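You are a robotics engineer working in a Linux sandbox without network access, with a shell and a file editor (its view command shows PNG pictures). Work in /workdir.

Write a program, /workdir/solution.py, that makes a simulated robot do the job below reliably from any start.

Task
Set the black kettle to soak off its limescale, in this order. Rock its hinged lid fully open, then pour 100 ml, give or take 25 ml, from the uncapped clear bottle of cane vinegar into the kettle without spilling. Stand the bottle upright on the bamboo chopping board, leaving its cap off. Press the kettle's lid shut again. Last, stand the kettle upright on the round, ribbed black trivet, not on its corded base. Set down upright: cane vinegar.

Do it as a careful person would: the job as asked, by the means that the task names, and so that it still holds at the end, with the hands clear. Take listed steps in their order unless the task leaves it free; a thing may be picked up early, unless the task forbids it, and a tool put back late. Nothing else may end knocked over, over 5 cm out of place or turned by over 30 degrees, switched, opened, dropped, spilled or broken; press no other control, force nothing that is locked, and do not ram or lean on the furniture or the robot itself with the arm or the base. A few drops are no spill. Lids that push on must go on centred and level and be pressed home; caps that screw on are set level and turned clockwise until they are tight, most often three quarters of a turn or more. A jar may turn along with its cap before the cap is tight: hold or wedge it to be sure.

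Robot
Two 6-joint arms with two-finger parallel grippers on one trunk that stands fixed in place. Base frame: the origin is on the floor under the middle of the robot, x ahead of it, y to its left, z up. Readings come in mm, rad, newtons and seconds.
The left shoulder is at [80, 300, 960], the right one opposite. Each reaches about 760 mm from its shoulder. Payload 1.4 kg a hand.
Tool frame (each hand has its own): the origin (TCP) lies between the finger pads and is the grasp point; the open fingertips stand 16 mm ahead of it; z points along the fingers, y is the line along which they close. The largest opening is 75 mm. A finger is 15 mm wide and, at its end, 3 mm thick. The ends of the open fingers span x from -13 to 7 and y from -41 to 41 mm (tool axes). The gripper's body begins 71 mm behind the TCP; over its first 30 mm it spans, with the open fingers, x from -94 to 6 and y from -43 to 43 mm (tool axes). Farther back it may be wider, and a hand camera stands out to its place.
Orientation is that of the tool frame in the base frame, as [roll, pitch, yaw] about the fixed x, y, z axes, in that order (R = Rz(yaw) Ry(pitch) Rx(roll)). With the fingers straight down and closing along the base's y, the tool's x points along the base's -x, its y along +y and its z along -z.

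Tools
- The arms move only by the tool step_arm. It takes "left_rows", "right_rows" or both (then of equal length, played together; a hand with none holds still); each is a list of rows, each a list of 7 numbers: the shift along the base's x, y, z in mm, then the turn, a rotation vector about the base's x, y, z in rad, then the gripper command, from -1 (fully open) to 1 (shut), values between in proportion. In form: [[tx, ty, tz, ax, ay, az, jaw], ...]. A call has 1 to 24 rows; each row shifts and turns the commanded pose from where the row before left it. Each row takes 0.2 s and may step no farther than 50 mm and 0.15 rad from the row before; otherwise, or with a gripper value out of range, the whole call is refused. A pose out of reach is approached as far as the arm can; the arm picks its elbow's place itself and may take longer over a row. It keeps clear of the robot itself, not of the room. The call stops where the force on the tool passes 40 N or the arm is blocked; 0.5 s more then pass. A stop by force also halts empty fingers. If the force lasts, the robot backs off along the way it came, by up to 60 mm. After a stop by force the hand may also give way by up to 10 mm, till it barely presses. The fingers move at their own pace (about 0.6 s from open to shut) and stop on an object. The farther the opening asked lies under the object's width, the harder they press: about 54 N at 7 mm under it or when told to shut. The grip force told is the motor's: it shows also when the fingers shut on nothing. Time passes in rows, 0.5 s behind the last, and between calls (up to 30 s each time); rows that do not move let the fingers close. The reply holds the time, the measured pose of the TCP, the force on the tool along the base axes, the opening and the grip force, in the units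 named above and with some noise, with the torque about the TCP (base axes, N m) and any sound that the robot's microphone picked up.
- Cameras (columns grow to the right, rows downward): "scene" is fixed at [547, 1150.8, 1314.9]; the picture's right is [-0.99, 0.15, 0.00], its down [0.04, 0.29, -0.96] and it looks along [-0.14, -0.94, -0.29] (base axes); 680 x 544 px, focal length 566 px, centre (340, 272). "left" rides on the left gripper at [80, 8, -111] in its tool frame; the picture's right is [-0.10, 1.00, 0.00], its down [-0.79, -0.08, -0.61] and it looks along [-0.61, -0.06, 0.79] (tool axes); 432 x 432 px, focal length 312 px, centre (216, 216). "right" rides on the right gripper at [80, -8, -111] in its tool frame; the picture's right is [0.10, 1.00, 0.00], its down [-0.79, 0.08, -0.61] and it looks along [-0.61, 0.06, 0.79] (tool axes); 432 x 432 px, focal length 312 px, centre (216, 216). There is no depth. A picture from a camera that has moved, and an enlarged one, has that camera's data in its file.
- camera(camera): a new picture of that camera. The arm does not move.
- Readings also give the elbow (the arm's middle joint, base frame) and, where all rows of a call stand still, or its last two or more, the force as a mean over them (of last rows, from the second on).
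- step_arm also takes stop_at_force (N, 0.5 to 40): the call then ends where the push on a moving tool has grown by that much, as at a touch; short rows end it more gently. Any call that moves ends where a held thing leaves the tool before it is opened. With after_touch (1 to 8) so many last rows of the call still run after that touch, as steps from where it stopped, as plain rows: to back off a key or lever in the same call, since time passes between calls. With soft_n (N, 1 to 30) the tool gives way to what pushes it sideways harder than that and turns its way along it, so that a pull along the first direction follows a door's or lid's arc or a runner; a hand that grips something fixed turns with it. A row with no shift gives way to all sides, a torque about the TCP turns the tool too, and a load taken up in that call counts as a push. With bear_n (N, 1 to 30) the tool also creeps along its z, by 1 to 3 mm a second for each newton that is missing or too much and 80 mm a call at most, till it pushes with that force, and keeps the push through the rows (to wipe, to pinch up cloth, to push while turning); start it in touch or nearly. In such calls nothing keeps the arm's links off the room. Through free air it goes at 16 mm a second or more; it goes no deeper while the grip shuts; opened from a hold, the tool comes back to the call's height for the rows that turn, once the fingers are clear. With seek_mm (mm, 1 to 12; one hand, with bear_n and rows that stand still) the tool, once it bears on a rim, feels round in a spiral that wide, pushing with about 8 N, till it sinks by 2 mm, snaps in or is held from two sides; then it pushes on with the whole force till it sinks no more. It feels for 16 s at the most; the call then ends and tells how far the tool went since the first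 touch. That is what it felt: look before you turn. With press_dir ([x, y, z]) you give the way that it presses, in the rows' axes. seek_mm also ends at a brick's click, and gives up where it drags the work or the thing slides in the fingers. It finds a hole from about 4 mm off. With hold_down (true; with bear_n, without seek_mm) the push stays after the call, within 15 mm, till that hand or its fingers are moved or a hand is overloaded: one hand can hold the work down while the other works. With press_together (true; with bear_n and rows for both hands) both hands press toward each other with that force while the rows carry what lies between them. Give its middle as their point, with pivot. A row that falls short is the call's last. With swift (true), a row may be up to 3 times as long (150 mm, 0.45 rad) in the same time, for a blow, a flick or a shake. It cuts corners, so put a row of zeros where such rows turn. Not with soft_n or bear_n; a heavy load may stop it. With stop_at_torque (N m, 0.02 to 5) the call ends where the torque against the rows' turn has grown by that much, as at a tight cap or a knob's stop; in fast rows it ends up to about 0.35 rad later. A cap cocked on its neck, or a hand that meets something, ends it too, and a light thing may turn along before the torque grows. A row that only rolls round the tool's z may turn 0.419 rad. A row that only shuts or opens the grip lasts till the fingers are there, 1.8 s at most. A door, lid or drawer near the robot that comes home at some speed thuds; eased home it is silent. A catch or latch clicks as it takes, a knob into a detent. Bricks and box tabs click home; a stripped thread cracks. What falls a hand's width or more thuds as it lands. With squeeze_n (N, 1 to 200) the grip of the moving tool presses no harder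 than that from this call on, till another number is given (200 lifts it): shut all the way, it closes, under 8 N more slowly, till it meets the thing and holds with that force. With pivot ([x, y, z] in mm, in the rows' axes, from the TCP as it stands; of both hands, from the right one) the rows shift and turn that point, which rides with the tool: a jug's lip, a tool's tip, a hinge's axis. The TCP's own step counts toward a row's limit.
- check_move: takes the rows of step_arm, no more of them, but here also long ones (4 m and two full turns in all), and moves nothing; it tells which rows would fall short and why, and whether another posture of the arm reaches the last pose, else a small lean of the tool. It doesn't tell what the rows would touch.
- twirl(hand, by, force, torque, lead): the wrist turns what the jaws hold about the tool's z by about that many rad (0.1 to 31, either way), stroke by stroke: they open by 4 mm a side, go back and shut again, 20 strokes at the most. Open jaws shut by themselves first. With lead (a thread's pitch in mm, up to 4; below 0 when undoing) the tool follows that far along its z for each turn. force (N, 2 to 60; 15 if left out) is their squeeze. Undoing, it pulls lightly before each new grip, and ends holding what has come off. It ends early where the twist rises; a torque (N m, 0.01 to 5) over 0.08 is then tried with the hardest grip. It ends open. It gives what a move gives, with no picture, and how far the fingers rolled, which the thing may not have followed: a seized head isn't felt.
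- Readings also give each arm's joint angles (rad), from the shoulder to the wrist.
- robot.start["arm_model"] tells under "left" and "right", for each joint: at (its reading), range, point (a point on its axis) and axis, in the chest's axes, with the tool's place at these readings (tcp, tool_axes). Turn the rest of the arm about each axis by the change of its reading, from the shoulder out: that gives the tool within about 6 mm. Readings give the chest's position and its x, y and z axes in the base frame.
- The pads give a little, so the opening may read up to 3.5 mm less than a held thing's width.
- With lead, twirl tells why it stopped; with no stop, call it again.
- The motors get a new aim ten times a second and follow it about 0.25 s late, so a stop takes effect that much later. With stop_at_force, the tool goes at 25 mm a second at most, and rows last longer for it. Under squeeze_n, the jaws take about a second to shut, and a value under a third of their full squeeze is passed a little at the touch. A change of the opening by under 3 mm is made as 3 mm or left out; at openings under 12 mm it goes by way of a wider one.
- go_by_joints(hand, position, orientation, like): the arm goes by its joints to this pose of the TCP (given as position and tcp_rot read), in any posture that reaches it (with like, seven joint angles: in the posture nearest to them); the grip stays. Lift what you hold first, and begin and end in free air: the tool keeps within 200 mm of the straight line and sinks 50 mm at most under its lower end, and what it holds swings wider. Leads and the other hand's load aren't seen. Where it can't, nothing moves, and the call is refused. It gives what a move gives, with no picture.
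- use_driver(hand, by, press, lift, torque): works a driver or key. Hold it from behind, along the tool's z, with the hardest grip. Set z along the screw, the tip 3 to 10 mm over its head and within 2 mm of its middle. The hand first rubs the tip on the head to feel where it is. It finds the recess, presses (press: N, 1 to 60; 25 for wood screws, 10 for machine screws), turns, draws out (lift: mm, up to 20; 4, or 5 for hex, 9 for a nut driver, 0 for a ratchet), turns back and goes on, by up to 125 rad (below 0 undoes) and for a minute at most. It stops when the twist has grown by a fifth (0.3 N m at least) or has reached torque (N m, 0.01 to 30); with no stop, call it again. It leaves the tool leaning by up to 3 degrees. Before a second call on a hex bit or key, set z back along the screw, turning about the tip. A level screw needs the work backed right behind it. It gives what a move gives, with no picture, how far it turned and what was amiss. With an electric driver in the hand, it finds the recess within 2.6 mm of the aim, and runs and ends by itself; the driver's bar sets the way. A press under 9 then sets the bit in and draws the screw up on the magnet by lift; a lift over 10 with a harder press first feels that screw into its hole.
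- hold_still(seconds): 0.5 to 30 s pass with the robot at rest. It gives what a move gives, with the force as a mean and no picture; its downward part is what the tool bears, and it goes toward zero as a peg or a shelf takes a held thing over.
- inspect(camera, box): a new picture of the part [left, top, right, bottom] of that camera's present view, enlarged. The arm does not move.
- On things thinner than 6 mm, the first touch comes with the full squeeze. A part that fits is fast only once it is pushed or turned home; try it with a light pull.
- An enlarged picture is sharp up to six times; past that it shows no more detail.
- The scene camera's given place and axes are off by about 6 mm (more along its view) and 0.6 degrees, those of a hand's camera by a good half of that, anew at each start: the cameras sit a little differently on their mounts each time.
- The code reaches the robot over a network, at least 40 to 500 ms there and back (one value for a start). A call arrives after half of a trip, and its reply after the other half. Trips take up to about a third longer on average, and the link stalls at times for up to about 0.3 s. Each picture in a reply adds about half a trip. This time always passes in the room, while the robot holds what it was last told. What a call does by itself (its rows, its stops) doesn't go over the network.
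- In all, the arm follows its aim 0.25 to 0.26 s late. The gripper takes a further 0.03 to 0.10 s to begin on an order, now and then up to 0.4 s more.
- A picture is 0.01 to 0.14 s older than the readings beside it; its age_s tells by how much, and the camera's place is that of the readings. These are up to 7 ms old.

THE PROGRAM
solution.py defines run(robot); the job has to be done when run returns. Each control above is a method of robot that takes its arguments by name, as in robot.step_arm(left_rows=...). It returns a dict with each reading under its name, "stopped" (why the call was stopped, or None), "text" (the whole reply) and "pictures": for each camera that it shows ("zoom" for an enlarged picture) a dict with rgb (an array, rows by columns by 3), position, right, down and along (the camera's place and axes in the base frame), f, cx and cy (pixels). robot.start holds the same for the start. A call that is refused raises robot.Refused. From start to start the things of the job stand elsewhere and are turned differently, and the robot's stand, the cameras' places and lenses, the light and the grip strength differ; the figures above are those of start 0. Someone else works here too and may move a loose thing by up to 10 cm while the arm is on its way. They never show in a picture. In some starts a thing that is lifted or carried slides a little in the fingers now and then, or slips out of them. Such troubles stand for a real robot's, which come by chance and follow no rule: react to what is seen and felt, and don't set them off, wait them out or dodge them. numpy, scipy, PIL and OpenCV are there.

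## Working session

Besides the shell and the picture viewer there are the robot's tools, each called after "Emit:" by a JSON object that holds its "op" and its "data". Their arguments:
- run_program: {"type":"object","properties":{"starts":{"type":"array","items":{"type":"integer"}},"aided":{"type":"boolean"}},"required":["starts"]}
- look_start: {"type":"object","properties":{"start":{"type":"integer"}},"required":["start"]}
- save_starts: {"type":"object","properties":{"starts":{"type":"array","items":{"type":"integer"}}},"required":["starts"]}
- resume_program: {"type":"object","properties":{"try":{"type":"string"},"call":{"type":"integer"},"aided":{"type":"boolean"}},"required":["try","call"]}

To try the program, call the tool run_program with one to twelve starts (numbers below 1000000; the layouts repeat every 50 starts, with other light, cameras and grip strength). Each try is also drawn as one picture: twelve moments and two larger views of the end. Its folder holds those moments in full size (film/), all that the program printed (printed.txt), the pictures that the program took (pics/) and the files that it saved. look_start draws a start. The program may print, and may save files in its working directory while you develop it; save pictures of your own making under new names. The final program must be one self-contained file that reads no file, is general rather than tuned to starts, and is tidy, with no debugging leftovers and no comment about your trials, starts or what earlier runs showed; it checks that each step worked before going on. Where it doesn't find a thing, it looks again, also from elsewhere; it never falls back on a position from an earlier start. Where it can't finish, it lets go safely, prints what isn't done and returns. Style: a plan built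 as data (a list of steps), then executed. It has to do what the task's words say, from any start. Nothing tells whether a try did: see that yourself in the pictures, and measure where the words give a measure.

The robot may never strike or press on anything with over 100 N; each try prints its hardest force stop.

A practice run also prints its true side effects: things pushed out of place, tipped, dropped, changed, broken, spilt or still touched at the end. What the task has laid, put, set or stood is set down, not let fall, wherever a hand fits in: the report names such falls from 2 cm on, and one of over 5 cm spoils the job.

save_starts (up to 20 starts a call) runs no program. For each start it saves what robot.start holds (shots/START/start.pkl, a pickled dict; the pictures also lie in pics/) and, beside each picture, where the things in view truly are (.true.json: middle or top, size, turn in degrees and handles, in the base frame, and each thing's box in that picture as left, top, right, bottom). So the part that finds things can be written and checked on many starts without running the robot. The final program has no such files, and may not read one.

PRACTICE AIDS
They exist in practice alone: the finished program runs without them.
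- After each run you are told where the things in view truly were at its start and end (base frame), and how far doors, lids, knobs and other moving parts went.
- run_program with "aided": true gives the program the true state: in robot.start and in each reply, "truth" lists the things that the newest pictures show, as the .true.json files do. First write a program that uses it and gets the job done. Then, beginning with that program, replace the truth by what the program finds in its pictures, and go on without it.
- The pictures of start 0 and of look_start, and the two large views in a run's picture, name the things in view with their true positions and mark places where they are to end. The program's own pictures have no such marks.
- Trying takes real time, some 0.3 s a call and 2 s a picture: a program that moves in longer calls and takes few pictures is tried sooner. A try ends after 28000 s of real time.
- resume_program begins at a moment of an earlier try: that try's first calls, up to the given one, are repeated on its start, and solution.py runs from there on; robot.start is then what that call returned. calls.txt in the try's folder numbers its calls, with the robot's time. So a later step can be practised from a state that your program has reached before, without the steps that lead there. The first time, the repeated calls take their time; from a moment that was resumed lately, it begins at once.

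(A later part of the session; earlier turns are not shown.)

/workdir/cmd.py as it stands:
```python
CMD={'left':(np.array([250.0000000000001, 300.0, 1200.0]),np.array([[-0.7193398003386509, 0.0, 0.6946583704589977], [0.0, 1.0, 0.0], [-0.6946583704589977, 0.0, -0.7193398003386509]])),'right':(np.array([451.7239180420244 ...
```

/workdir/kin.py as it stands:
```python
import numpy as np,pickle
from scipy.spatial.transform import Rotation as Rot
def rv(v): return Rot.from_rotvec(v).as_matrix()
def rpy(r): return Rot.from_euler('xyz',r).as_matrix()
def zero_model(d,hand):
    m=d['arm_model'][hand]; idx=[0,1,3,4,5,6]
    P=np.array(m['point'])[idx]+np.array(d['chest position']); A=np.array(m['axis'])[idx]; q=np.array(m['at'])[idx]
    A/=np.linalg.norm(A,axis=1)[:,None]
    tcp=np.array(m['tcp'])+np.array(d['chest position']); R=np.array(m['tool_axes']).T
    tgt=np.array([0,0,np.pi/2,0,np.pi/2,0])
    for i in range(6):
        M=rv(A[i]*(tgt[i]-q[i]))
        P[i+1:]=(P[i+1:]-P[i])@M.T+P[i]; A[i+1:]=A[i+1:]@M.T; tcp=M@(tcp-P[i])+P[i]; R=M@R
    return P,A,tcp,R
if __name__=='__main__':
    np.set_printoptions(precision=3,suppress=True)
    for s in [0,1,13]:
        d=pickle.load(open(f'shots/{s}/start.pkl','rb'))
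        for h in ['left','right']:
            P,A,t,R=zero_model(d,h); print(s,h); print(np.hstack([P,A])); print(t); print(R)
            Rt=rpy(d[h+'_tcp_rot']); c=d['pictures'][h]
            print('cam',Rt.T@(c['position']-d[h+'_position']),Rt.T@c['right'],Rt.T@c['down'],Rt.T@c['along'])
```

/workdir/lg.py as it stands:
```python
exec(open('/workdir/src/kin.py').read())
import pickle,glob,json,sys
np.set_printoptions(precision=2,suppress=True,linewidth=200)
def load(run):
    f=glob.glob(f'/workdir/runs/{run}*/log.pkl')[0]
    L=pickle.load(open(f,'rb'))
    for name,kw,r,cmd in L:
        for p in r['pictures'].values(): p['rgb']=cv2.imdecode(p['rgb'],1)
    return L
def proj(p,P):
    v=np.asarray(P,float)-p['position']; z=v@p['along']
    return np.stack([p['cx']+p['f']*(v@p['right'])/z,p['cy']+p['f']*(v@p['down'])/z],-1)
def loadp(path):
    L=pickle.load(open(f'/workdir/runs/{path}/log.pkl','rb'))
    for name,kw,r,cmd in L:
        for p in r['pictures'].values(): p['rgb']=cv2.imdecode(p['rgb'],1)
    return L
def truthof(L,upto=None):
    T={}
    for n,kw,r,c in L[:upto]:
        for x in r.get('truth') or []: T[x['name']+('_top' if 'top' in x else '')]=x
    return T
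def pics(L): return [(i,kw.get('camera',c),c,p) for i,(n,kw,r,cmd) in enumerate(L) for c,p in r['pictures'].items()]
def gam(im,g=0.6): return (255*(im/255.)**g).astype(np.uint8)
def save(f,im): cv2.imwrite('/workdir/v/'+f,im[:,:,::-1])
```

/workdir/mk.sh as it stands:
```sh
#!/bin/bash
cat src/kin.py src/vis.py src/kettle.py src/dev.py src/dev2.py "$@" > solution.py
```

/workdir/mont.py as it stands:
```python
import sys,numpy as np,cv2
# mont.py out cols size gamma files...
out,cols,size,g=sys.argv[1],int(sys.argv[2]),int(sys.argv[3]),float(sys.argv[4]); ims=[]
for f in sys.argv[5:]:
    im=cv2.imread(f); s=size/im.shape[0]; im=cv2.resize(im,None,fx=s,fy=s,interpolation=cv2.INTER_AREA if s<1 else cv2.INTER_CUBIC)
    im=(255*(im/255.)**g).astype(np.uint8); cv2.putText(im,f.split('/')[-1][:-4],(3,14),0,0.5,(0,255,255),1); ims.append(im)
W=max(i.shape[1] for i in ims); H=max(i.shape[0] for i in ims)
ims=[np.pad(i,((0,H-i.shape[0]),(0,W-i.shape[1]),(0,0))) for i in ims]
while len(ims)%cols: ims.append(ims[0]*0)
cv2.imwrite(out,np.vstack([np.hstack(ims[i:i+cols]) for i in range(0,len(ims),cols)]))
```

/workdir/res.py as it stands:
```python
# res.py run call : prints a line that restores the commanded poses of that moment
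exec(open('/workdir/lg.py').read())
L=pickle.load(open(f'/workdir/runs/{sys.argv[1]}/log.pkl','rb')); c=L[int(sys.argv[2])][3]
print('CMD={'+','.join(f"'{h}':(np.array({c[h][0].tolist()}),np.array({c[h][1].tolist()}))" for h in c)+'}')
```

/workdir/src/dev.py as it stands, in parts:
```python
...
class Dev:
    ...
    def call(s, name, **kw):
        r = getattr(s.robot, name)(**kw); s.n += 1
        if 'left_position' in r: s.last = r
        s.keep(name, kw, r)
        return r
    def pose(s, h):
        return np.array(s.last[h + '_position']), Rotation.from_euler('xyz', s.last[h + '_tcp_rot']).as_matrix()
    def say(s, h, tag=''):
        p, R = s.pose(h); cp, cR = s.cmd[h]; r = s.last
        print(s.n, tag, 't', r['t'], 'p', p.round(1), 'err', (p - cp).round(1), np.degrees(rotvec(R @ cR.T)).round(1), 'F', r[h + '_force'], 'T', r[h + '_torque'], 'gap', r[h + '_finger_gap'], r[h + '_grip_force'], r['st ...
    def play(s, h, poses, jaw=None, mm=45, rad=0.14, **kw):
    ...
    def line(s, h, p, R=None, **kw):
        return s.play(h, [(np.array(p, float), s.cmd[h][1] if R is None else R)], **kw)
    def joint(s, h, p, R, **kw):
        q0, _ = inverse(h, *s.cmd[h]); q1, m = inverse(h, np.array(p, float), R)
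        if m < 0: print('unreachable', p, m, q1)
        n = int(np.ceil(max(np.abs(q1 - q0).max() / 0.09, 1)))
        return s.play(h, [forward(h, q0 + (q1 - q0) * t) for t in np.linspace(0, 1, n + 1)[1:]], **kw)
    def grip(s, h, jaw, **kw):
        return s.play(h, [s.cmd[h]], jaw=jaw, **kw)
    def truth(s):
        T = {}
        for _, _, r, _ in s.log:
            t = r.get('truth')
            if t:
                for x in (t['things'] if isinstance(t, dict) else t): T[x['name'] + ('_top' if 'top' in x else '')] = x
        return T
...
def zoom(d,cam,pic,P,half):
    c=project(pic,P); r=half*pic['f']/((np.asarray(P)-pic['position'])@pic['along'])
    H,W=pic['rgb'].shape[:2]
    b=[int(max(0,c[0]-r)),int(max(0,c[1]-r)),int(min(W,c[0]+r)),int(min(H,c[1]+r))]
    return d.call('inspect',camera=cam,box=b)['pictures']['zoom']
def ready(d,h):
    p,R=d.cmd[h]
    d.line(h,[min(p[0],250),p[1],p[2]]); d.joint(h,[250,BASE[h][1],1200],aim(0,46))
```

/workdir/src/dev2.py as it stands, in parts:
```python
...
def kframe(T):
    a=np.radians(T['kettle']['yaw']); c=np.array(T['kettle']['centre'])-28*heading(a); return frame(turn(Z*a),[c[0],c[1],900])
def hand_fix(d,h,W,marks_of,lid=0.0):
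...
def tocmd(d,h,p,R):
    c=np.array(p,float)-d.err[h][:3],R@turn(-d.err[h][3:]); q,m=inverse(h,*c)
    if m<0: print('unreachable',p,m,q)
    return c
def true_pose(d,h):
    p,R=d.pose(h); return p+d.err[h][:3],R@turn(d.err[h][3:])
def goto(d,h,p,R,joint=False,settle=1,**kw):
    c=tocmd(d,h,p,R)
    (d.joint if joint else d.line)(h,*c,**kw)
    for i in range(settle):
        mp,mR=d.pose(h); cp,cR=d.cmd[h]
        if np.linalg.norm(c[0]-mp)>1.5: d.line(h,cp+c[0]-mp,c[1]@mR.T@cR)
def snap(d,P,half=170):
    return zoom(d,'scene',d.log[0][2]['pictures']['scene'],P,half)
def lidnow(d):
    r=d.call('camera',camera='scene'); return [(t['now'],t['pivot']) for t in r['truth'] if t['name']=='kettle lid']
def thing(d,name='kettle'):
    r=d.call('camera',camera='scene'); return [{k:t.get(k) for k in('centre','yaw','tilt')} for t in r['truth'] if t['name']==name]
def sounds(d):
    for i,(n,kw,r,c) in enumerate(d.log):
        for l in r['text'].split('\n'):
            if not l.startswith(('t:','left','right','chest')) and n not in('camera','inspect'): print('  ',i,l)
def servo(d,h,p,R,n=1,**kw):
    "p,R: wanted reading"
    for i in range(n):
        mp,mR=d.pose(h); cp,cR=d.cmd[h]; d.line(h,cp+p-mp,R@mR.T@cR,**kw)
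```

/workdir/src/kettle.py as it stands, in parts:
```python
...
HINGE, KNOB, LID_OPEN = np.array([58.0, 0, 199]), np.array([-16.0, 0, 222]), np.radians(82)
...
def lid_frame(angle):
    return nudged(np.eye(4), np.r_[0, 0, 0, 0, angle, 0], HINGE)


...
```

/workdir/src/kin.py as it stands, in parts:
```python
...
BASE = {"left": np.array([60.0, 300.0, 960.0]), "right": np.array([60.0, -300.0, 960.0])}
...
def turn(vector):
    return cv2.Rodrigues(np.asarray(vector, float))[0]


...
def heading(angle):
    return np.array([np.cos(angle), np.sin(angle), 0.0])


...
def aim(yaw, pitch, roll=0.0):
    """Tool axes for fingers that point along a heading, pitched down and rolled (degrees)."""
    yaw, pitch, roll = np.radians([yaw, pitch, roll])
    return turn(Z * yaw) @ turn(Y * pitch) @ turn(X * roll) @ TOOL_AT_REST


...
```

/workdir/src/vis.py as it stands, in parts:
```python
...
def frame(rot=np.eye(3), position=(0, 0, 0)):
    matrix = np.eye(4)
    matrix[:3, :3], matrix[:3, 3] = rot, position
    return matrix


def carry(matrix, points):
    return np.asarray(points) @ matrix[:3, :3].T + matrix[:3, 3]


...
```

```bash
cd /workdir && cat bl.py; cat e1.py; python3 -c "
exec(open('lg.py').read())
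L=loadp('005_start1')
for i,c,k,p in pics(L): print(i,c,k,p['rgb'].shape,round(p['f']),np.round(p['position']))
"; ls runs/005_start1/pics | head -40
```

```text
exec(open('lg.py').read())
for f in ['vis','kettle','dev2']: exec(open(f'src/{f}.py').read())
L=loadp('007_start0'); T=truthof(L,3); K=kframe(T)
sift=cv2.SIFT_create(contrastThreshold=0.015); M=(1-grip_mask()).astype(np.uint8)
P=[(i,p) for i,cam,c,p in pics(L) if c=='right' and i>0][:12]
for n,(i,p) in enumerate(P):
    r=L[i-1][2]; pic=Picture(p,grip_mask()); pp=np.array(r['right_position']); R=Rotation.from_euler('xyz',r['right_tcp_rot']).as_matrix()
    read=frame(R,pp); mount=np.linalg.inv(read)@pic.pose; q=inverse('right',pp,R)[0]
    def pose_of(x):
        t=np.linalg.inv(pic.pose@frame(turn(x[3:]),x[:3]))@K; return t,t
    x=np.zeros(6); dd=coarse(pic,kettle_marks(pose_of(x)),pose_of(x),40); x[3:5]=dd[1]/pic.f,-dd[0]/pic.f
    x,sh,C=fit([(pic,kettle_marks,pose_of)],x,[10,10,10,.05,.05,.05],(8,6,4,3,2,1.5,1.5))
    true=pic.pose@frame(turn(x[3:]),x[:3])@np.linalg.inv(mount)
    print(n//2,'-+'[n%2],np.round(sh,2),'tcp',(true-read)[:3,3].round(1),'rot',np.degrees(rotvec(true[:3,:3]@R.T)).round(1),'dq',np.degrees(inverse('right',true[:3,3],true[:3,:3])[0]-q).round(1),'q-cmd',np.degrees(q-inverse('right',*L[i][3]['right'])[0]).round(1))
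print(np.degrees(q))
def main(d):
    print({k:(type(v).__name__) for k,v in d.last.items()})
    T=d.truth(); print(T.keys())
    sc=d.last['pictures']['scene']
    for h in ['right','left']:
        p,R=d.cmd[h]
        r=d.line(h,[250,p[1],p[2]]); d.say(h,'back')
        d.joint(h,[330,BASE[h][1],1200],aim(0,45)); d.say(h,'ready')
        d.call('camera',camera=h)
    d.call('camera',camera='scene')
    for n in ['kettle','cane vinegar bottle']:
        v=np.array(T[n]['centre'])-sc['position']; c=np.array([sc['cx'],sc['cy']])+sc['f']*np.array([v@sc['right'],v@sc['down']])/(v@sc['along'])
        r=d.call('inspect',camera='scene',box=[int(c[0]-70),int(c[1]-70),int(c[0]+70),int(c[1]+70)]); print(r['text'][-200:],r.keys()); print({k:(v if k!='rgb' else v.shape) for k,v in r['pictures']['zoom'].items()})
    K=np.array(T['kettle lid']['centre'])
    for off,R in [([-120,0,110],aim(0,46)),([-80,0,70],aim(0,52)),([-50,-60,140],aim(0,30,70)),([-50,60,140],aim(0,30,-70)),([-50,-30,170],aim(-20,30,100))]:
        d.joint('right',K+off,R); d.say('right','view'); d.call('camera',camera='right')
    d.joint('right',[330,-300,1200],aim(0,45))
    B=np.array(T['cane vinegar bottle']['centre'])
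    yaw=np.degrees(np.arctan2(B[1]-300,B[0]-60))
    for back,z,pt in [(150,1100,65),(120,1040,50),(80,1030,35)]:
        d.joint('left',np.r_[(B-back*heading(np.radians(yaw)))[:2],z],aim(yaw,pt)); d.say('left','view'); d.call('camera',camera='left')
    d.call('camera',camera='scene')
0 scene scene (544, 680, 3) 568 [ 993.  986. 1481.]
0 right right (432, 432, 3) 312 [ 225. -310.  994.]
0 left left (432, 432, 3) 312 [ 223.  307. 1002.]
5 scene scene (544, 680, 3) 568 [ 993.  986. 1481.]
6 scene zoom (544, 680, 3) 2453 [ 993.  986. 1481.]
7 scene zoom (544, 680, 3) 2192 [ 993.  986. 1481.]
8 scene zoom (544, 680, 3) 2620 [ 993.  986. 1481.]
10 right right (432, 432, 3) 312 [ 170. -294. 1177.]
12 right right (432, 432, 3) 312 [ 279. -280. 1179.]
14 left left (432, 432, 3) 312 [ 378.  223. 1156.]
16 left left (432, 432, 3) 312 [ 468.  198. 1023.]
000_left.json
000_left.png
000_right.json
000_right.png
000_scene.json
000_scene.png
006_scene.json
006_scene.png
007_zoom.json
007_zoom.png
008_zoom.json
008_zoom.png
009_zoom.json
009_zoom.png
011_right.json
011_right.png
013_right.json
013_right.png
016_left.json
016_left.png
018_left.json
018_left.png
```

```bash
cd /workdir && ls runs/005_start1/ runs/005_start1/pics | head -20; python3 mont.py v/m.png 4 400 0.8 $(for s in 1 2 3; do ls runs/005_start$s/pics/00[68]_*.png runs/005_start$s/pics/01[68]_left.png; done)
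```

```text
runs/005_start1/:
calls.txt
film
film.png
log.pkl
pics
printed.txt
solution.py

runs/005_start1/pics:
000_left.json
000_left.png
000_right.json
000_right.png
000_scene.json
000_scene.png
006_scene.json
006_scene.png
007_zoom.json
007_zoom.png
```

View /workdir/v/m.png

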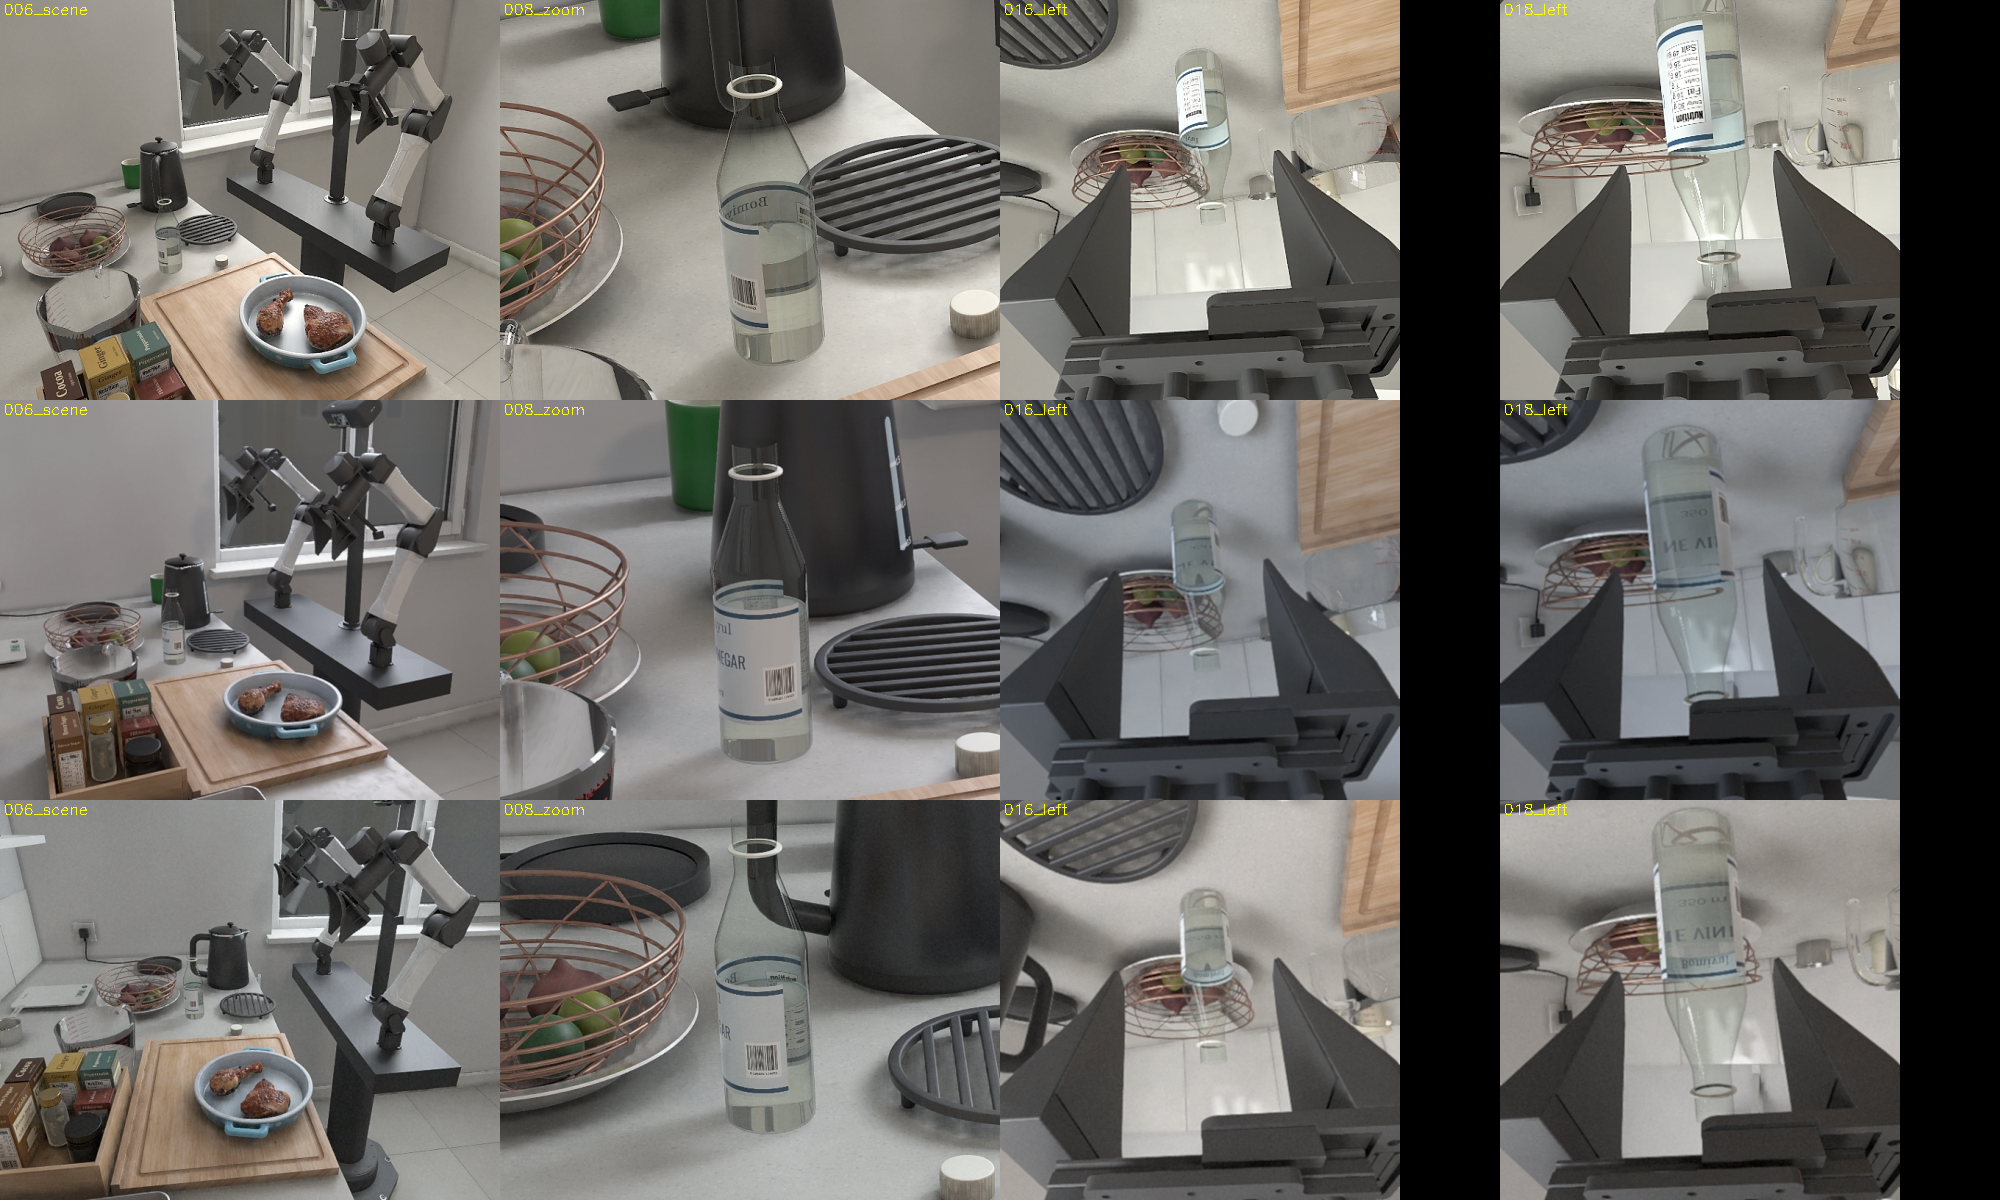

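```bash
cd /workdir && cat e2.py e3.py; cat runs/007_start0/calls.txt | cut -c1-100 | tail -50; cat runs/006_start0/calls.txt | cut -c1-100 | tail -60
```

```text
def main(d):
    for h in ['right','left']: ready(d,h)
    sc=d.call('camera',camera='scene')['pictures']['scene']
    T=d.truth()
    K=np.array(T['kettle lid']['centre']); B=np.array(T['cane vinegar bottle']['centre'])
    zoom(d,'scene',sc,K-[0,0,85],150); zoom(d,'scene',sc,B,125); zoom(d,'scene',sc,T['trivet']['centre'],125)
    yaw=np.degrees(np.arctan2(K[1]+300,K[0]-60))
    for back,z,pt in [(230,1110,64),(110,1140,52)]:
        d.joint('right',np.r_[(K-back*heading(np.radians(yaw)))[:2],z],aim(yaw,pt)); d.call('camera',camera='right')
    yaw=np.degrees(np.arctan2(B[1]-300,B[0]-60))
    for back,z,pt in [(170,1100,58),(70,1020,38)]:
        d.joint('left',np.r_[(B-back*heading(np.radians(yaw)))[:2],z],aim(yaw,pt)); d.call('camera',camera='left')
def main(d):
    d.dq={h:np.zeros(6) for h in BASE}; h='right'
    for a in ['right','left']: ready(d,a)
    T=d.truth(); K=kframe(T); k=carry(K,KNOB)
    R=aim(25,40); z=R[:,2]
    goto(d,h,k-z*100-[0,0,15],R,joint=True); hand_fix(d,h,K,kettle_marks)
    goto(d,h,k-z*45,R); hand_fix(d,h,K,kettle_marks); snap(d,k+[-60,0,30],200)
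    goto(d,h,k-z*7,R); hand_fix(d,h,K,kettle_marks); print(true_pose(d,h)[0]-(k-7*z)); goto(d,h,k-z*7,R)
    snap(d,k,90)
    d.grip(h,1,squeeze_n=30); d.say(h,'grip'); snap(d,k,90); d.call('camera',camera=h)
    c0=frame(*d.cmd[h][::-1]); t0=frame(*true_pose(d,h)[::-1]); off=np.linalg.inv(t0)@frame(*forward(h,inverse(h,*d.cmd[h])[0]+d.dq[h])[::-1])
    for a in [6,12,25,40,55,70,82]:
        M=K@lid_frame(np.radians(a))@np.linalg.inv(K)@t0@off
        d.line(h,*tocmd(d,h,M[:3,3],M[:3,:3]),mm=8,rad=.08); d.say(h,f'lid {a}')
        r=d.call('camera',camera='scene'); print([ (t['now'],t['pivot']) for t in r['truth'] if t['name']=='kettle lid'])
        if a in(40,82): snap(d,k,170)
    d.grip(h,0.0); p,R=d.cmd[h]; d.line(h,p-R[:,2]*60); d.say(h,'off')
    r=d.call('camera',camera='scene'); print([ (t['now'],t['pivot']) for t in r['truth'] if t['name']=='kettle lid']); snap(d,k,170)
    d.grip(h,-1)
    d.joint(h,k+[-130,0,130],aim(0,44)); d.call('camera',camera=h)
54 62.2 s hold_still
55 62.5 s camera
56 63.9 s step_arm
57 68.5 s step_arm
58 69.8 s step_arm
59 71.0 s step_arm
60 72.3 s step_arm
61 72.6 s camera
62 74.5 s step_arm
63 76.4 s hold_still
64 76.7 s camera
65 78.4 s step_arm
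66 79.5 s step_arm
67 84.0 s step_arm
68 85.3 s step_arm
69 86.5 s step_arm
70 87.7 s step_arm
71 89.1 s step_arm
72 90.4 s step_arm
73 90.8 s camera
74 92.7 s step_arm
75 94.5 s hold_still
76 94.9 s camera
77 96.9 s step_arm
78 101.3 s step_arm
79 102.5 s step_arm
80 103.7 s step_arm
81 104.9 s step_arm
82 106.1 s step_arm
83 107.3 s step_arm
84 108.6 s step_arm
85 108.9 s camera
86 110.9 s step_arm
87 112.7 s hold_still
88 113.0 s camera
89 115.4 s step_arm
90 120.0 s step_arm
91 121.4 s step_arm
92 122.8 s step_arm
93 124.3 s step_arm
94 125.8 s step_arm
95 127.2 s step_arm
96 128.7 s step_arm
97 129.9 s step_arm
98 130.2 s camera
99 132.7 s step_arm
100 134.6 s hold_still
101 135.0 s camera
102 137.8 s step_arm
103 138.8 s step_arm
1 0.9 s step_arm
2 3.3 s step_arm
3 4.5 s step_arm
4 7.4 s step_arm
5 9.4 s step_arm
6 10.5 s step_arm
7 10.8 s camera
8 12.3 s step_arm
9 13.3 s step_arm
10 13.6 s camera
11 14.1 s inspect
12 15.2 s step_arm
13 16.3 s step_arm
14 16.5 s camera
15 17.8 s step_arm
16 18.8 s step_arm
17 19.2 s inspect
18 22.7 s step_arm
19 23.0 s inspect
20 23.4 s camera
21 24.8 s step_arm
22 25.1 s camera
23 26.4 s step_arm
24 26.7 s camera
25 28.3 s step_arm
26 28.6 s camera
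27 30.3 s step_arm
28 30.7 s camera
29 31.1 s inspect
30 32.9 s step_arm
31 33.2 s camera
32 35.1 s step_arm
33 35.4 s camera
34 37.1 s step_arm
35 37.4 s camera
36 37.9 s inspect
37 39.2 s step_arm
38 40.5 s step_arm
39 40.8 s camera
40 41.2 s inspect
41 42.6 s step_arm
42 48.0 s step_arm
43 48.3 s camera
```

```bash
cd /workdir && cat > e7.py <<'EOF'
def openlid(d,h,K,R):
    k=carry(K,KNOB); z=R[:,2]
    goto(d,h,k-z*100-[0,0,15],R,joint=True); hand_fix(d,h,K,kettle_marks)
    goto(d,h,k-z*45,R); hand_fix(d,h,K,kettle_marks)
    goto(d,h,k-z*7,R); d.grip(h,1,squeeze_n=15)
    t0=frame(*true_pose(d,h)[::-1]); off=np.linalg.inv(t0)@frame(d.cmd[h][1]@turn(d.err[h][3:]),d.cmd[h][0]+d.err[h][:3])
    M=[K@lid_frame(np.radians(a))@np.linalg.inv(K)@t0@off for a in range(6,85,6)]
    d.play(h,[tocmd(d,h,m[:3,3],m[:3,:3]) for m in M],mm=8,rad=.08)
    d.grip(h,0.0); p,R=d.cmd[h]; d.line(h,p-R[:,2]*60); print(lidnow(d)); d.grip(h,-1)
def main(d):
    d.err={h:np.zeros(6) for h in BASE}; h='right'
    for a in ['right','left']: ready(d,a)
    d.call('camera',camera='scene'); T=d.truth(); K=kframe(T)
    openlid(d,h,K,aim(25,40))
    d.joint(h,[250,-300,1200],aim(0,46))
    B=np.array(T['cane vinegar bottle']['centre']); B[2]=995
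    R=aim(41,10); z=R[:,2]
    d.joint(h,[330,-150,1100],aim(41,25))
    goto(d,h,B-z*90,R,joint=True); d.call('camera',camera=h); snap(d,B,150)
    goto(d,h,B-z*45,R); d.call('camera',camera=h); d.call('camera',camera='left')
    print(d.err, d.n)
EOF
./mk.sh e7.py
```

```text
(no output)
```

Emit:
{"op": "run_program", "data": {"starts": [0], "aided": true}}

```text
start 0: the program ran to its end; ended at 50 s after 30 calls; force stops 0; side effects: none; picture: runs/014_start0/film.png
truly, at the start (base frame, mm): kettle lid middle [484.0, -261.0, 1099.0], turned to -0.0 degrees (shut 0.0, open 82.0); cane vinegar bottle middle [594.0, 169.0, 1001.0], turned -107.0 degrees; kettle middle [469.0, -237.0, 998.0], turned 122.0 degrees; chopping board top [510.0, 470.0, 918.0], turned -90.0 degrees; trivet top [430.0, 40.0, 918.0], turned -90.0 degrees; bottle cap middle [450.0, 190.0, 909.0], turned -90.0 degrees; mug middle [430.0, -460.0, 947.0], turned -150.0 degrees; spotted baking dish middle [450.0, 500.0, 939.0], turned -105.0 degrees; browned chicken drumstick middle [480.0, 464.0, 947.0], turned -90.0 degrees; browned chicken thigh middle [434.0, 540.0, 946.0], turned -90.0 degrees; bamboo chopping board middle [515.0, 469.0, 914.0], turned -92.0 degrees; trivet middle [430.0, 40.0, 909.0], turned -90.0 degrees; kettle switch middle [539.0, -166.0, 922.0], turned to -0.0 degrees (shut 0.0, open 14.0)
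truly, at the end (base frame, mm): kettle lid middle [458.0, -218.0, 1156.0], turned to 81.9 degrees (shut 0.0, open 82.0); cane vinegar bottle middle [594.0, 169.0, 1001.0], turned -107.0 degrees; kettle middle [470.0, -236.0, 998.0], turned 121.0 degrees; chopping board top [510.0, 470.0, 918.0], turned -90.0 degrees; trivet top [430.0, 40.0, 918.0], turned -90.0 degrees; bottle cap middle [450.0, 190.0, 909.0], turned -90.0 degrees; trivet middle [430.0, 40.0, 909.0], turned -90.0 degrees; lime middle [709.0, 5.0, 929.0], turned -92.0 degrees; lime middle [687.0, -33.0, 930.0], turned -92.0 degrees; copper wire basket middle [743.0, -44.0, 950.0], turned -90.0 degrees; red onion middle [704.0, -80.0, 934.0], turned -92.0 degrees; red onion middle [776.0, -11.0, 933.0], turned -90.0 degrees; white deep plate middle [743.0, -44.0, 918.0], turned -90.0 degrees; glass measuring jug middle [780.0, 288.0, 961.0], turned 67.0 degrees; red onion middle [776.0, -76.0, 936.0], turned -90.0 degrees; kettle switch middle [540.0, -166.0, 922.0], turned to 0.0 degrees (shut 0.0, open 14.0)
truly, parts that move: kettle lid turns from 0 (shut) to 82 (open) degrees: -0 at the start, -0 to 82 on the way, 81.9 at the end; kettle switch turns from 0 (shut) to 14 (open) degrees: -0 at the start, -0 to -0 on the way, 0 at the end
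fix right [0.65] tcp err [ 0.6 -0.4  2.4] rot [-2.4  0.2 -0.3]
fix right [0.57] tcp err [2.8 1.3 1.1] rot [-0.4  0.3 -0.9]
[(81.9, [455.0, -210.0, 1099.0])]
{'left': array([0., 0., 0., 0., 0., 0.]), 'right': array([ 2.78,  1.28,  1.06, -0.01,  0.01, -0.02])} 30
```

```bash
cd /workdir && python3 mont.py v/m.png 4 430 0.8 $(ls runs/014_start0/pics/*.png | tail -4)
```

```text
(no output)
```

View /workdir/v/m.png

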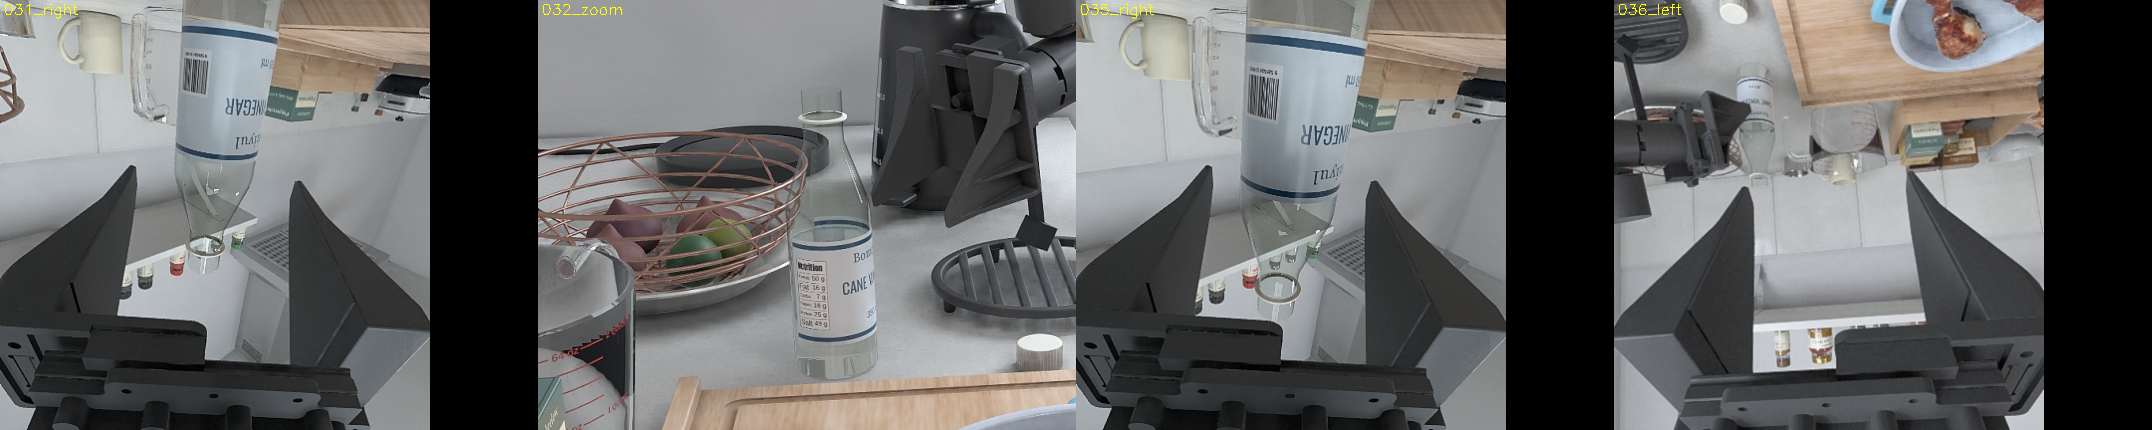

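```bash
cd /workdir && python3 res.py 014_start0 30 > cmd.py && cat > e8.py <<'EOF'
def lookat(h,eye_guess,target):
    pass
def main(d):
    d.cmd=dict(CMD); h='right'; d.err={'left':np.zeros(6),'right':np.array([2.78,1.28,1.06,-.01,.01,-.02])}
    sc=d.call('camera',camera='scene')['pictures']['scene']; T=d.truth(); K=kframe(T)
    B=np.array(T['cane vinegar bottle']['centre']); B[2]=995
    R=aim(41,10); z=R[:,2]
    goto(d,h,B+z*6,R); d.call('camera',camera=h)
    d.grip(h,1,squeeze_n=200); d.say(h,'grip'); d.call('camera',camera=h)
    G=np.linalg.inv(frame(*d.pose(h)[::-1]))@frame(np.eye(3),[B[0],B[1],900])   # bottle in read tool
    Gi=np.linalg.inv(G)
    def bot(): return frame(*d.pose(h)[::-1])@G
    def tool(W): M=W@Gi; return M[:3,3],M[:3,:3]
    p,R=d.pose(h)
    for dz in (15,40,80): servo(d,h,p+[0,0,dz],R,mm=10); d.say(h,'lift')
    print(thing(d,'cane vinegar bottle')); d.call('camera',camera=h)
    hd=20; ax=heading(np.radians(hd)); fw=heading(np.radians(hd+90)); k=K[:3,3]
    def W(th,back,up):
        r=turn(-ax*np.radians(th))@turn(Z*np.radians(hd-41)); m=k-fw*back+Z*(196+up)
        return frame(r,m-r@[0,0,203])
    off=lambda: (d.cmd[h][0]-d.pose(h)[0])
    d.line(h,[480,0,1200],mm=15)
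    d.line(h,*tool(W(0,20,250)),mm=15,rad=.06); d.say(h,'over')
    d.line(h,*tool(W(40,30,130)),mm=15,rad=.06); d.say(h,'40')
    d.joint('left',[360,-80,1200],aim(-55,48))
    for th,up in [(55,70),(62,50),(68,40),(72,35),(74,35),(76,35),(78,35),(80,35),(82,35),(84,35),(86,35),(88,35)]:
        servo(d,h,*tool(W(th,20,up)),mm=8,rad=.03); servo(d,h,*tool(W(th,20,up)),mm=8,rad=.03)
        b=bot(); print(th,'t',d.last['t'],'tilt read %.2f'%np.degrees(np.arccos(b[2,2])),'mouth',(carry(b,[0,0,203])-k).round(0),thing(d,'cane vinegar bottle'),'lag',off().round(0))
        if th>=68:
            zoom(d,'scene',sc,k+[30,-60,230],130); d.call('camera',camera=h); d.call('camera',camera='left')
        r=d.call('hold_still',seconds=2)
    for th,up in [(68,40),(55,70),(40,130),(0,250)]: servo(d,h,*tool(W(th,20,up)),mm=15,rad=.06)
    zoom(d,'scene',sc,carry(bot(),[0,0,100]),130); d.call('camera',camera=h); d.call('camera',camera='left')
    sounds(d)
EOF
./mk.sh cmd.py e8.py
```

```text
(no output)
```

Emit:
{"op": "resume_program", "data": {"try": "014_start0", "call": 30, "aided": true}}

```text
start 0: the program ran to its end; ended at 194 s after 100 calls; force stops 0; side effects: spilled 117 ml or g; vinegar is still touched; something was spilt; picture: runs/015_start0/film.png
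truly, at the start (base frame, mm): kettle lid middle [484.0, -261.0, 1099.0], turned to -0.0 degrees (shut 0.0, open 82.0); cane vinegar bottle middle [594.0, 169.0, 1001.0], turned -107.0 degrees; kettle middle [469.0, -237.0, 998.0], turned 122.0 degrees; chopping board top [510.0, 470.0, 918.0], turned -90.0 degrees; trivet top [430.0, 40.0, 918.0], turned -90.0 degrees; bottle cap middle [450.0, 190.0, 909.0], turned -90.0 degrees; mug middle [430.0, -460.0, 947.0], turned -150.0 degrees; spotted baking dish middle [450.0, 500.0, 939.0], turned -105.0 degrees; browned chicken drumstick middle [480.0, 464.0, 947.0], turned -90.0 degrees; browned chicken thigh middle [434.0, 540.0, 946.0], turned -90.0 degrees; bamboo chopping board middle [515.0, 469.0, 914.0], turned -92.0 degrees; trivet middle [430.0, 40.0, 909.0], turned -90.0 degrees; kettle switch middle [539.0, -166.0, 922.0], turned to -0.0 degrees (shut 0.0, open 14.0)
truly, at the end (base frame, mm): kettle lid middle [519.0, -419.0, 1099.0], turned to -0.0 degrees (shut 0.0, open 82.0); cane vinegar bottle middle [477.0, -277.0, 1192.0], turned -115.0 degrees; kettle middle [507.0, -394.0, 998.0], turned 116.0 degrees; chopping board top [510.0, 470.0, 918.0], turned -90.0 degrees; trivet top [430.0, 40.0, 918.0], turned -90.0 degrees; kettle switch middle [583.0, -330.0, 922.0], turned to 0.0 degrees (shut 0.0, open 14.0); trivet middle [430.0, 40.0, 909.0], turned -90.0 degrees; mug middle [399.0, -476.0, 947.0], turned -151.0 degrees; kettle base middle [704.0, -388.0, 911.0], turned -180.0 degrees; bottle cap middle [450.0, 190.0, 909.0], turned -90.0 degrees; red onion middle [704.0, -80.0, 934.0], turned -92.0 degrees; lime middle [687.0, -33.0, 930.0], turned -92.0 degrees; copper wire basket middle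 [743.0, -44.0, 950.0], turned -90.0 degrees; red onion middle [776.0, -76.0, 936.0], turned -90.0 degrees; white deep plate middle [743.0, -44.0, 918.0], turned -90.0 degrees; lime middle [709.0, 5.0, 929.0], turned -92.0 degrees
truly, parts that move: kettle lid turns from 0 (shut) to 82 (open) degrees: -0 at the start, -0 to 82 on the way, -0 at the end; kettle switch turns from 0 (shut) to 14 (open) degrees: -0 at the start, -0 to -0 on the way, 0 at the end
358.7 1136.4] err [12.3 39.6 90.7] [ -5.8 -16.5  10. ] F [0.8, 1.3, 2.5] T [-0.18, -0.22, 0.09] gap 54.8 51.5 stopped in row 2 (right hand): the arm was blocked; the commanded pose is now the measured one 
88 t 176.5 tilt read 89.24 mouth [  8. -14. 238.] [{'centre': [521.0, -365.0, 1133.0], 'yaw': -142.0, 'tilt': 90}] lag [-3. -6. -9.]
95 STOP t 186.0 p [ 532.  -370.9 1170.7] err [ 14.  -14.4 121.5] [-12.9 -22.6  -1.2] F [0.7, 0.0, 2.5] T [-0.15, -0.12, 0.01] gap 54.8 51.5 stopped in row 7 (right hand): the arm was blocked; the commanded pose is now the measured one 
   0 taken
   13 heard: click
   16 stops so far: 1
   16 stopped in row 12 (right hand): the arm was blocked; the commanded pose is now the measured one
   17 stops so far: 1
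   19 stops so far: 1
   20 stops so far: 2
   20 stopped in row 10 (right hand): the arm was blocked; the commanded pose is now the measured one
   21 stops so far: 2
   23 stops so far: 2
   24 stops so far: 3
   24 stopped in row 8 (right hand): the arm was blocked; the commanded pose is now the measured one
   25 stops so far: 3
   30 stops so far: 3
   31 stops so far: 4
   31 stopped in row 7 (right hand): the arm was blocked; the commanded pose is now the measured one
   32 stops so far: 4
   37 stops so far: 4
   38 stops so far: 5
   38 stopped in row 6 (right hand): the arm was blocked; the commanded pose is now the measured one
   39 stops so far: 5
   44 stops so far: 5
   45 stops so far: 6
   45 stopped in row 6 (right hand): the arm was blocked; the commanded pose is now the measured one
   46 stops so far: 6
   51 stops so far: 6
   52 stops so far: 6
   53 stops so far: 7
   53 stopped in row 5 (right hand): the arm was blocked; the commanded pose is now the measured one
   58 stops so far: 7
   59 stops so far: 7
   60 stops so far: 7
   65 stops so far: 7
   66 stops so far: 8
   66 stopped in row 4 (right hand): the arm was blocked; the commanded pose is now the measured one
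   67 stops so far: 8
   72 stops so far: 8
   73 stops so far: 8
   74 stops so far: 8
   79 stops so far: 8
   80 stops so far: 8
   81 stops so far: 8
   86 stops so far: 8
   87 stops so far: 9
   87 stopped in row 2 (right hand): the arm was blocked; the commanded pose is now the measured one
   88 stops so far: 9
   93 stops so far: 9
   94 stops so far: 9
   95 stops so far: 10
   95 stopped in row 7 (right hand): the arm was blocked; the commanded pose is now the measured one
   96 stops so far: 10
   97 stops so far: 10
```

```bash
cd /workdir && head -30 runs/015_start0/printed.txt | cut -c1-250; ls runs/015_start0/pics/*.png | head -20
```

```text
5 grip t 54.4 p [ 596.9  172.3 1006.1] err [ 0.9 -0.2 26.6] [ 1.8 -2.   0.3] F [-6.8, -5.6, 3.0] T [-0.24, 0.14, -0.01] gap 57.0 54.2 None 
7 lift t 56.0 p [ 595.   173.5 1007. ] err [-1.   1.  12.5] [ 0.9 -1.   0.4] F [-1.8, -2.0, 1.9] T [0.01, 0.0, 0.07] gap 57.0 53.5 None 
8 lift t 57.6 p [ 593.2  167.4 1009.6] err [ -4.7  -3.9 -24. ] [-2.7  3.2  0.2] F [-9.2, -7.0, -4.3] T [0.07, -0.08, 0.0] gap 57.0 54.1 None 
9 lift t 60.1 p [ 601.2  174.2 1080.9] err [ -0.4  -2.  -29.2] [-2.8  3.4  0.1] F [-12.4, -10.5, -6.6] T [0.09, -0.1, -0.02] gap 57.0 54.5 None 
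[{'centre': [599.0, 171.0, 1074.0], 'yaw': -107.0, 'tilt': 1}]
13 over t 69.6 p [ 489.2 -260.4 1221.4] err [ -6.   16.4 -27.7] [2.6 5.7 3.2] F [-5.7, 5.4, -9.9] T [0.2, -0.17, -0.1] gap 54.8 52.9 None 
14 40 t 72.8 p [ 516.7 -317.6 1196. ] err [-3.2 27.2 44.6] [ 0.3 -6.7  6.3] F [-0.6, 6.0, 6.9] T [0.19, 0.24, -0.23] gap 54.8 52.7 None 
unreachable [360, -80, 1200] -0.4998623897075163 [-0.89  0.64  0.24  1.53 -0.05  0.05]
16 STOP t 80.3 p [ 531.7 -328.  1179. ] err [  6.2  50.9 113.6] [ -6.1 -20.3  13.2] F [1.9, 0.3, 0.3] T [-0.06, -0.25, 0.31] gap 54.8 53.0 stopped in row 12 (right hand): the arm was blocked; the commanded pose is now the measured one 
55 t 83.3 tilt read 64.78 mouth [ -3.  -3. 317.] [{'centre': [516.0, -341.0, 1173.0], 'yaw': -125.0, 'tilt': 69}] lag [ -5. -14. -66.]
20 STOP t 89.9 p [ 534.  -349.3 1162.8] err [ 13.8  21.4 128.4] [ -9.5 -23.9   6.1] F [0.0, 0.6, 0.2] T [-0.11, -0.2, 0.1] gap 54.8 52.4 stopped in row 10 (right hand): the arm was blocked; the commanded pose is now the measured one 
62 t 92.5 tilt read 70.61 mouth [  1.  -9. 292.] [{'centre': [519.0, -353.0, 1157.0], 'yaw': -130.0, 'tilt': 74}] lag [ -5.  -8. -60.]
24 STOP t 98.8 p [ 531.1 -345.  1155.5] err [ 10.1  24.4 116.6] [ -8.3 -21.3   6.8] F [0.6, 0.5, 0.2] T [-0.11, -0.22, 0.16] gap 54.8 53.0 stopped in row 8 (right hand): the arm was blocked; the commanded pose is now the measured one 
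68 t 101.2 tilt read 75.42 mouth [  0.  -6. 278.] [{'centre': [519.0, -351.0, 1151.0], 'yaw': -131.0, 'tilt': 78}] lag [ -3. -13. -54.]
31 STOP t 108.6 p [ 533.2 -345.7 1150.1] err [  9.5  31.2 103.7] [ -7.5 -19.    7.9] F [0.1, 0.1, -0.5] T [-0.13, -0.23, 0.14] gap 54.8 52.5 stopped in row 7 (right hand): the arm was blocked; the commanded pose is now the measured one 
72 t 110.8 tilt read 78.81 mouth [  3.  -6. 267.] [{'centre': [522.0, -353.0, 1146.0], 'yaw': -133.0, 'tilt': 81}] lag [ -5. -14. -48.]
38 STOP t 117.9 p [ 532.4 -345.8 1148.1] err [10.  32.6 92. ] [ -7.  -17.4   8.3] F [1.3, 0.2, 0.5] T [-0.11, -0.15, 0.13] gap 54.8 52.3 stopped in row 6 (right hand): the arm was blocked; the commanded pose is now the measured one 
74 t 120.1 tilt read 80.32 mouth [  3.  -5. 263.] [{'centre': [521.0, -353.0, 1144.0], 'yaw': -134.0, 'tilt': 83}] lag [ -4. -14. -43.]
45 STOP t 127.2 p [ 531.7 -345.4 1146.4] err [ 8.3 34.4 82.4] [ -6.1 -15.4   8.7] F [-0.1, 0.8, 0.9] T [-0.15, -0.16, 0.11] gap 54.8 52.3 stopped in row 6 (right hand): the arm was blocked; the commanded pose is now the measured one 
76 t 129.2 tilt read 81.48 mouth [  3.  -5. 260.] [{'centre': [521.0, -353.0, 1142.0], 'yaw': -134.0, 'tilt': 83}] lag [ -4. -15. -38.]
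53 STOP t 137.9 p [ 534.  -350.6 1143.8] err [ 13.7  43.2 103.7] [ -8.3 -19.   11.4] F [1.4, 0.9, 0.9] T [-0.13, -0.22, 0.12] gap 54.8 52.4 stopped in row 5 (right hand): the arm was blocked; the commanded pose is now the measured one 
78 t 137.9 tilt read 83.30 mouth [  5.  -5. 255.] [{'centre': [523.0, -355.0, 1140.0], 'yaw': -135.0, 'tilt': 85}] lag [0. 0. 0.]
80 t 146.0 tilt read 84.05 mouth [  6. -14. 251.] [{'centre': [520.0, -364.0, 1138.0], 'yaw': -139.0, 'tilt': 86}] lag [ -7. -15. -55.]
66 STOP t 152.7 p [ 530.4 -356.9 1141.4] err [ 9.6 26.  79.3] [ -6.  -14.7   6.8] F [1.1, 0.1, 2.9] T [-0.24, -0.26, 0.08] gap 54.8 51.6 stopped in row 4 (right hand): the arm was blocked; the commanded pose is now the measured one 
82 t 154.3 tilt read 84.96 mouth [  6. -13. 249.] [{'centre': [520.0, -364.0, 1138.0], 'yaw': -139.0, 'tilt': 86}] lag [ -2.  -7. -24.]
84 t 161.8 tilt read 86.54 mouth [  6. -13. 243.] [{'centre': [519.0, -363.0, 1136.0], 'yaw': -140.0, 'tilt': 88}] lag [ -5. -19. -58.]
86 t 168.8 tilt read 87.39 mouth [  7. -14. 240.] [{'centre': [520.0, -364.0, 1135.0], 'yaw': -141.0, 'tilt': 88}] lag [ -9. -30. -81.]
87 STOP t 175.2 p [ 531.8 -358.7 1136.4] err [12.3 39.6 90.7] [ -5.8 -16.5  10. ] F [0.8, 1.3, 2.5] T [-0.18, -0.22, 0.09] gap 54.8 51.5 stopped in row 2 (right hand): the arm was blocked; the commanded pose is now the measured one 
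88 t 176.5 tilt read 89.24 mouth [  8. -14. 238.] [{'centre': [521.0, -365.0, 1133.0], 'yaw': -142.0, 'tilt': 90}] lag [-3. -6. -9.]
95 STOP t 186.0 p [ 532.  -370.9 1170.7] err [ 14.  -14.4 121.5] [-12.9 -22.6  -1.2] F [0.7, 0.0, 2.5] T [-0.15, -0.12, 0.01] gap 54.8 51.5 stopped in row 7 (right hand): the arm was blocked; the commanded pose is now the measured one 
runs/015_start0/pics/038_left.png
runs/015_start0/pics/039_scene.png
runs/015_start0/pics/042_right.png
runs/015_start0/pics/044_right.png
runs/015_start0/pics/049_scene.png
runs/015_start0/pics/050_right.png
runs/015_start0/pics/060_scene.png
runs/015_start0/pics/065_scene.png
runs/015_start0/pics/070_scene.png
runs/015_start0/pics/071_zoom.png
runs/015_start0/pics/072_right.png
runs/015_start0/pics/073_left.png
runs/015_start0/pics/078_scene.png
runs/015_start0/pics/079_zoom.png
runs/015_start0/pics/080_right.png
runs/015_start0/pics/081_left.png
runs/015_start0/pics/086_scene.png
runs/015_start0/pics/087_zoom.png
runs/015_start0/pics/088_right.png
runs/015_start0/pics/089_left.png
```

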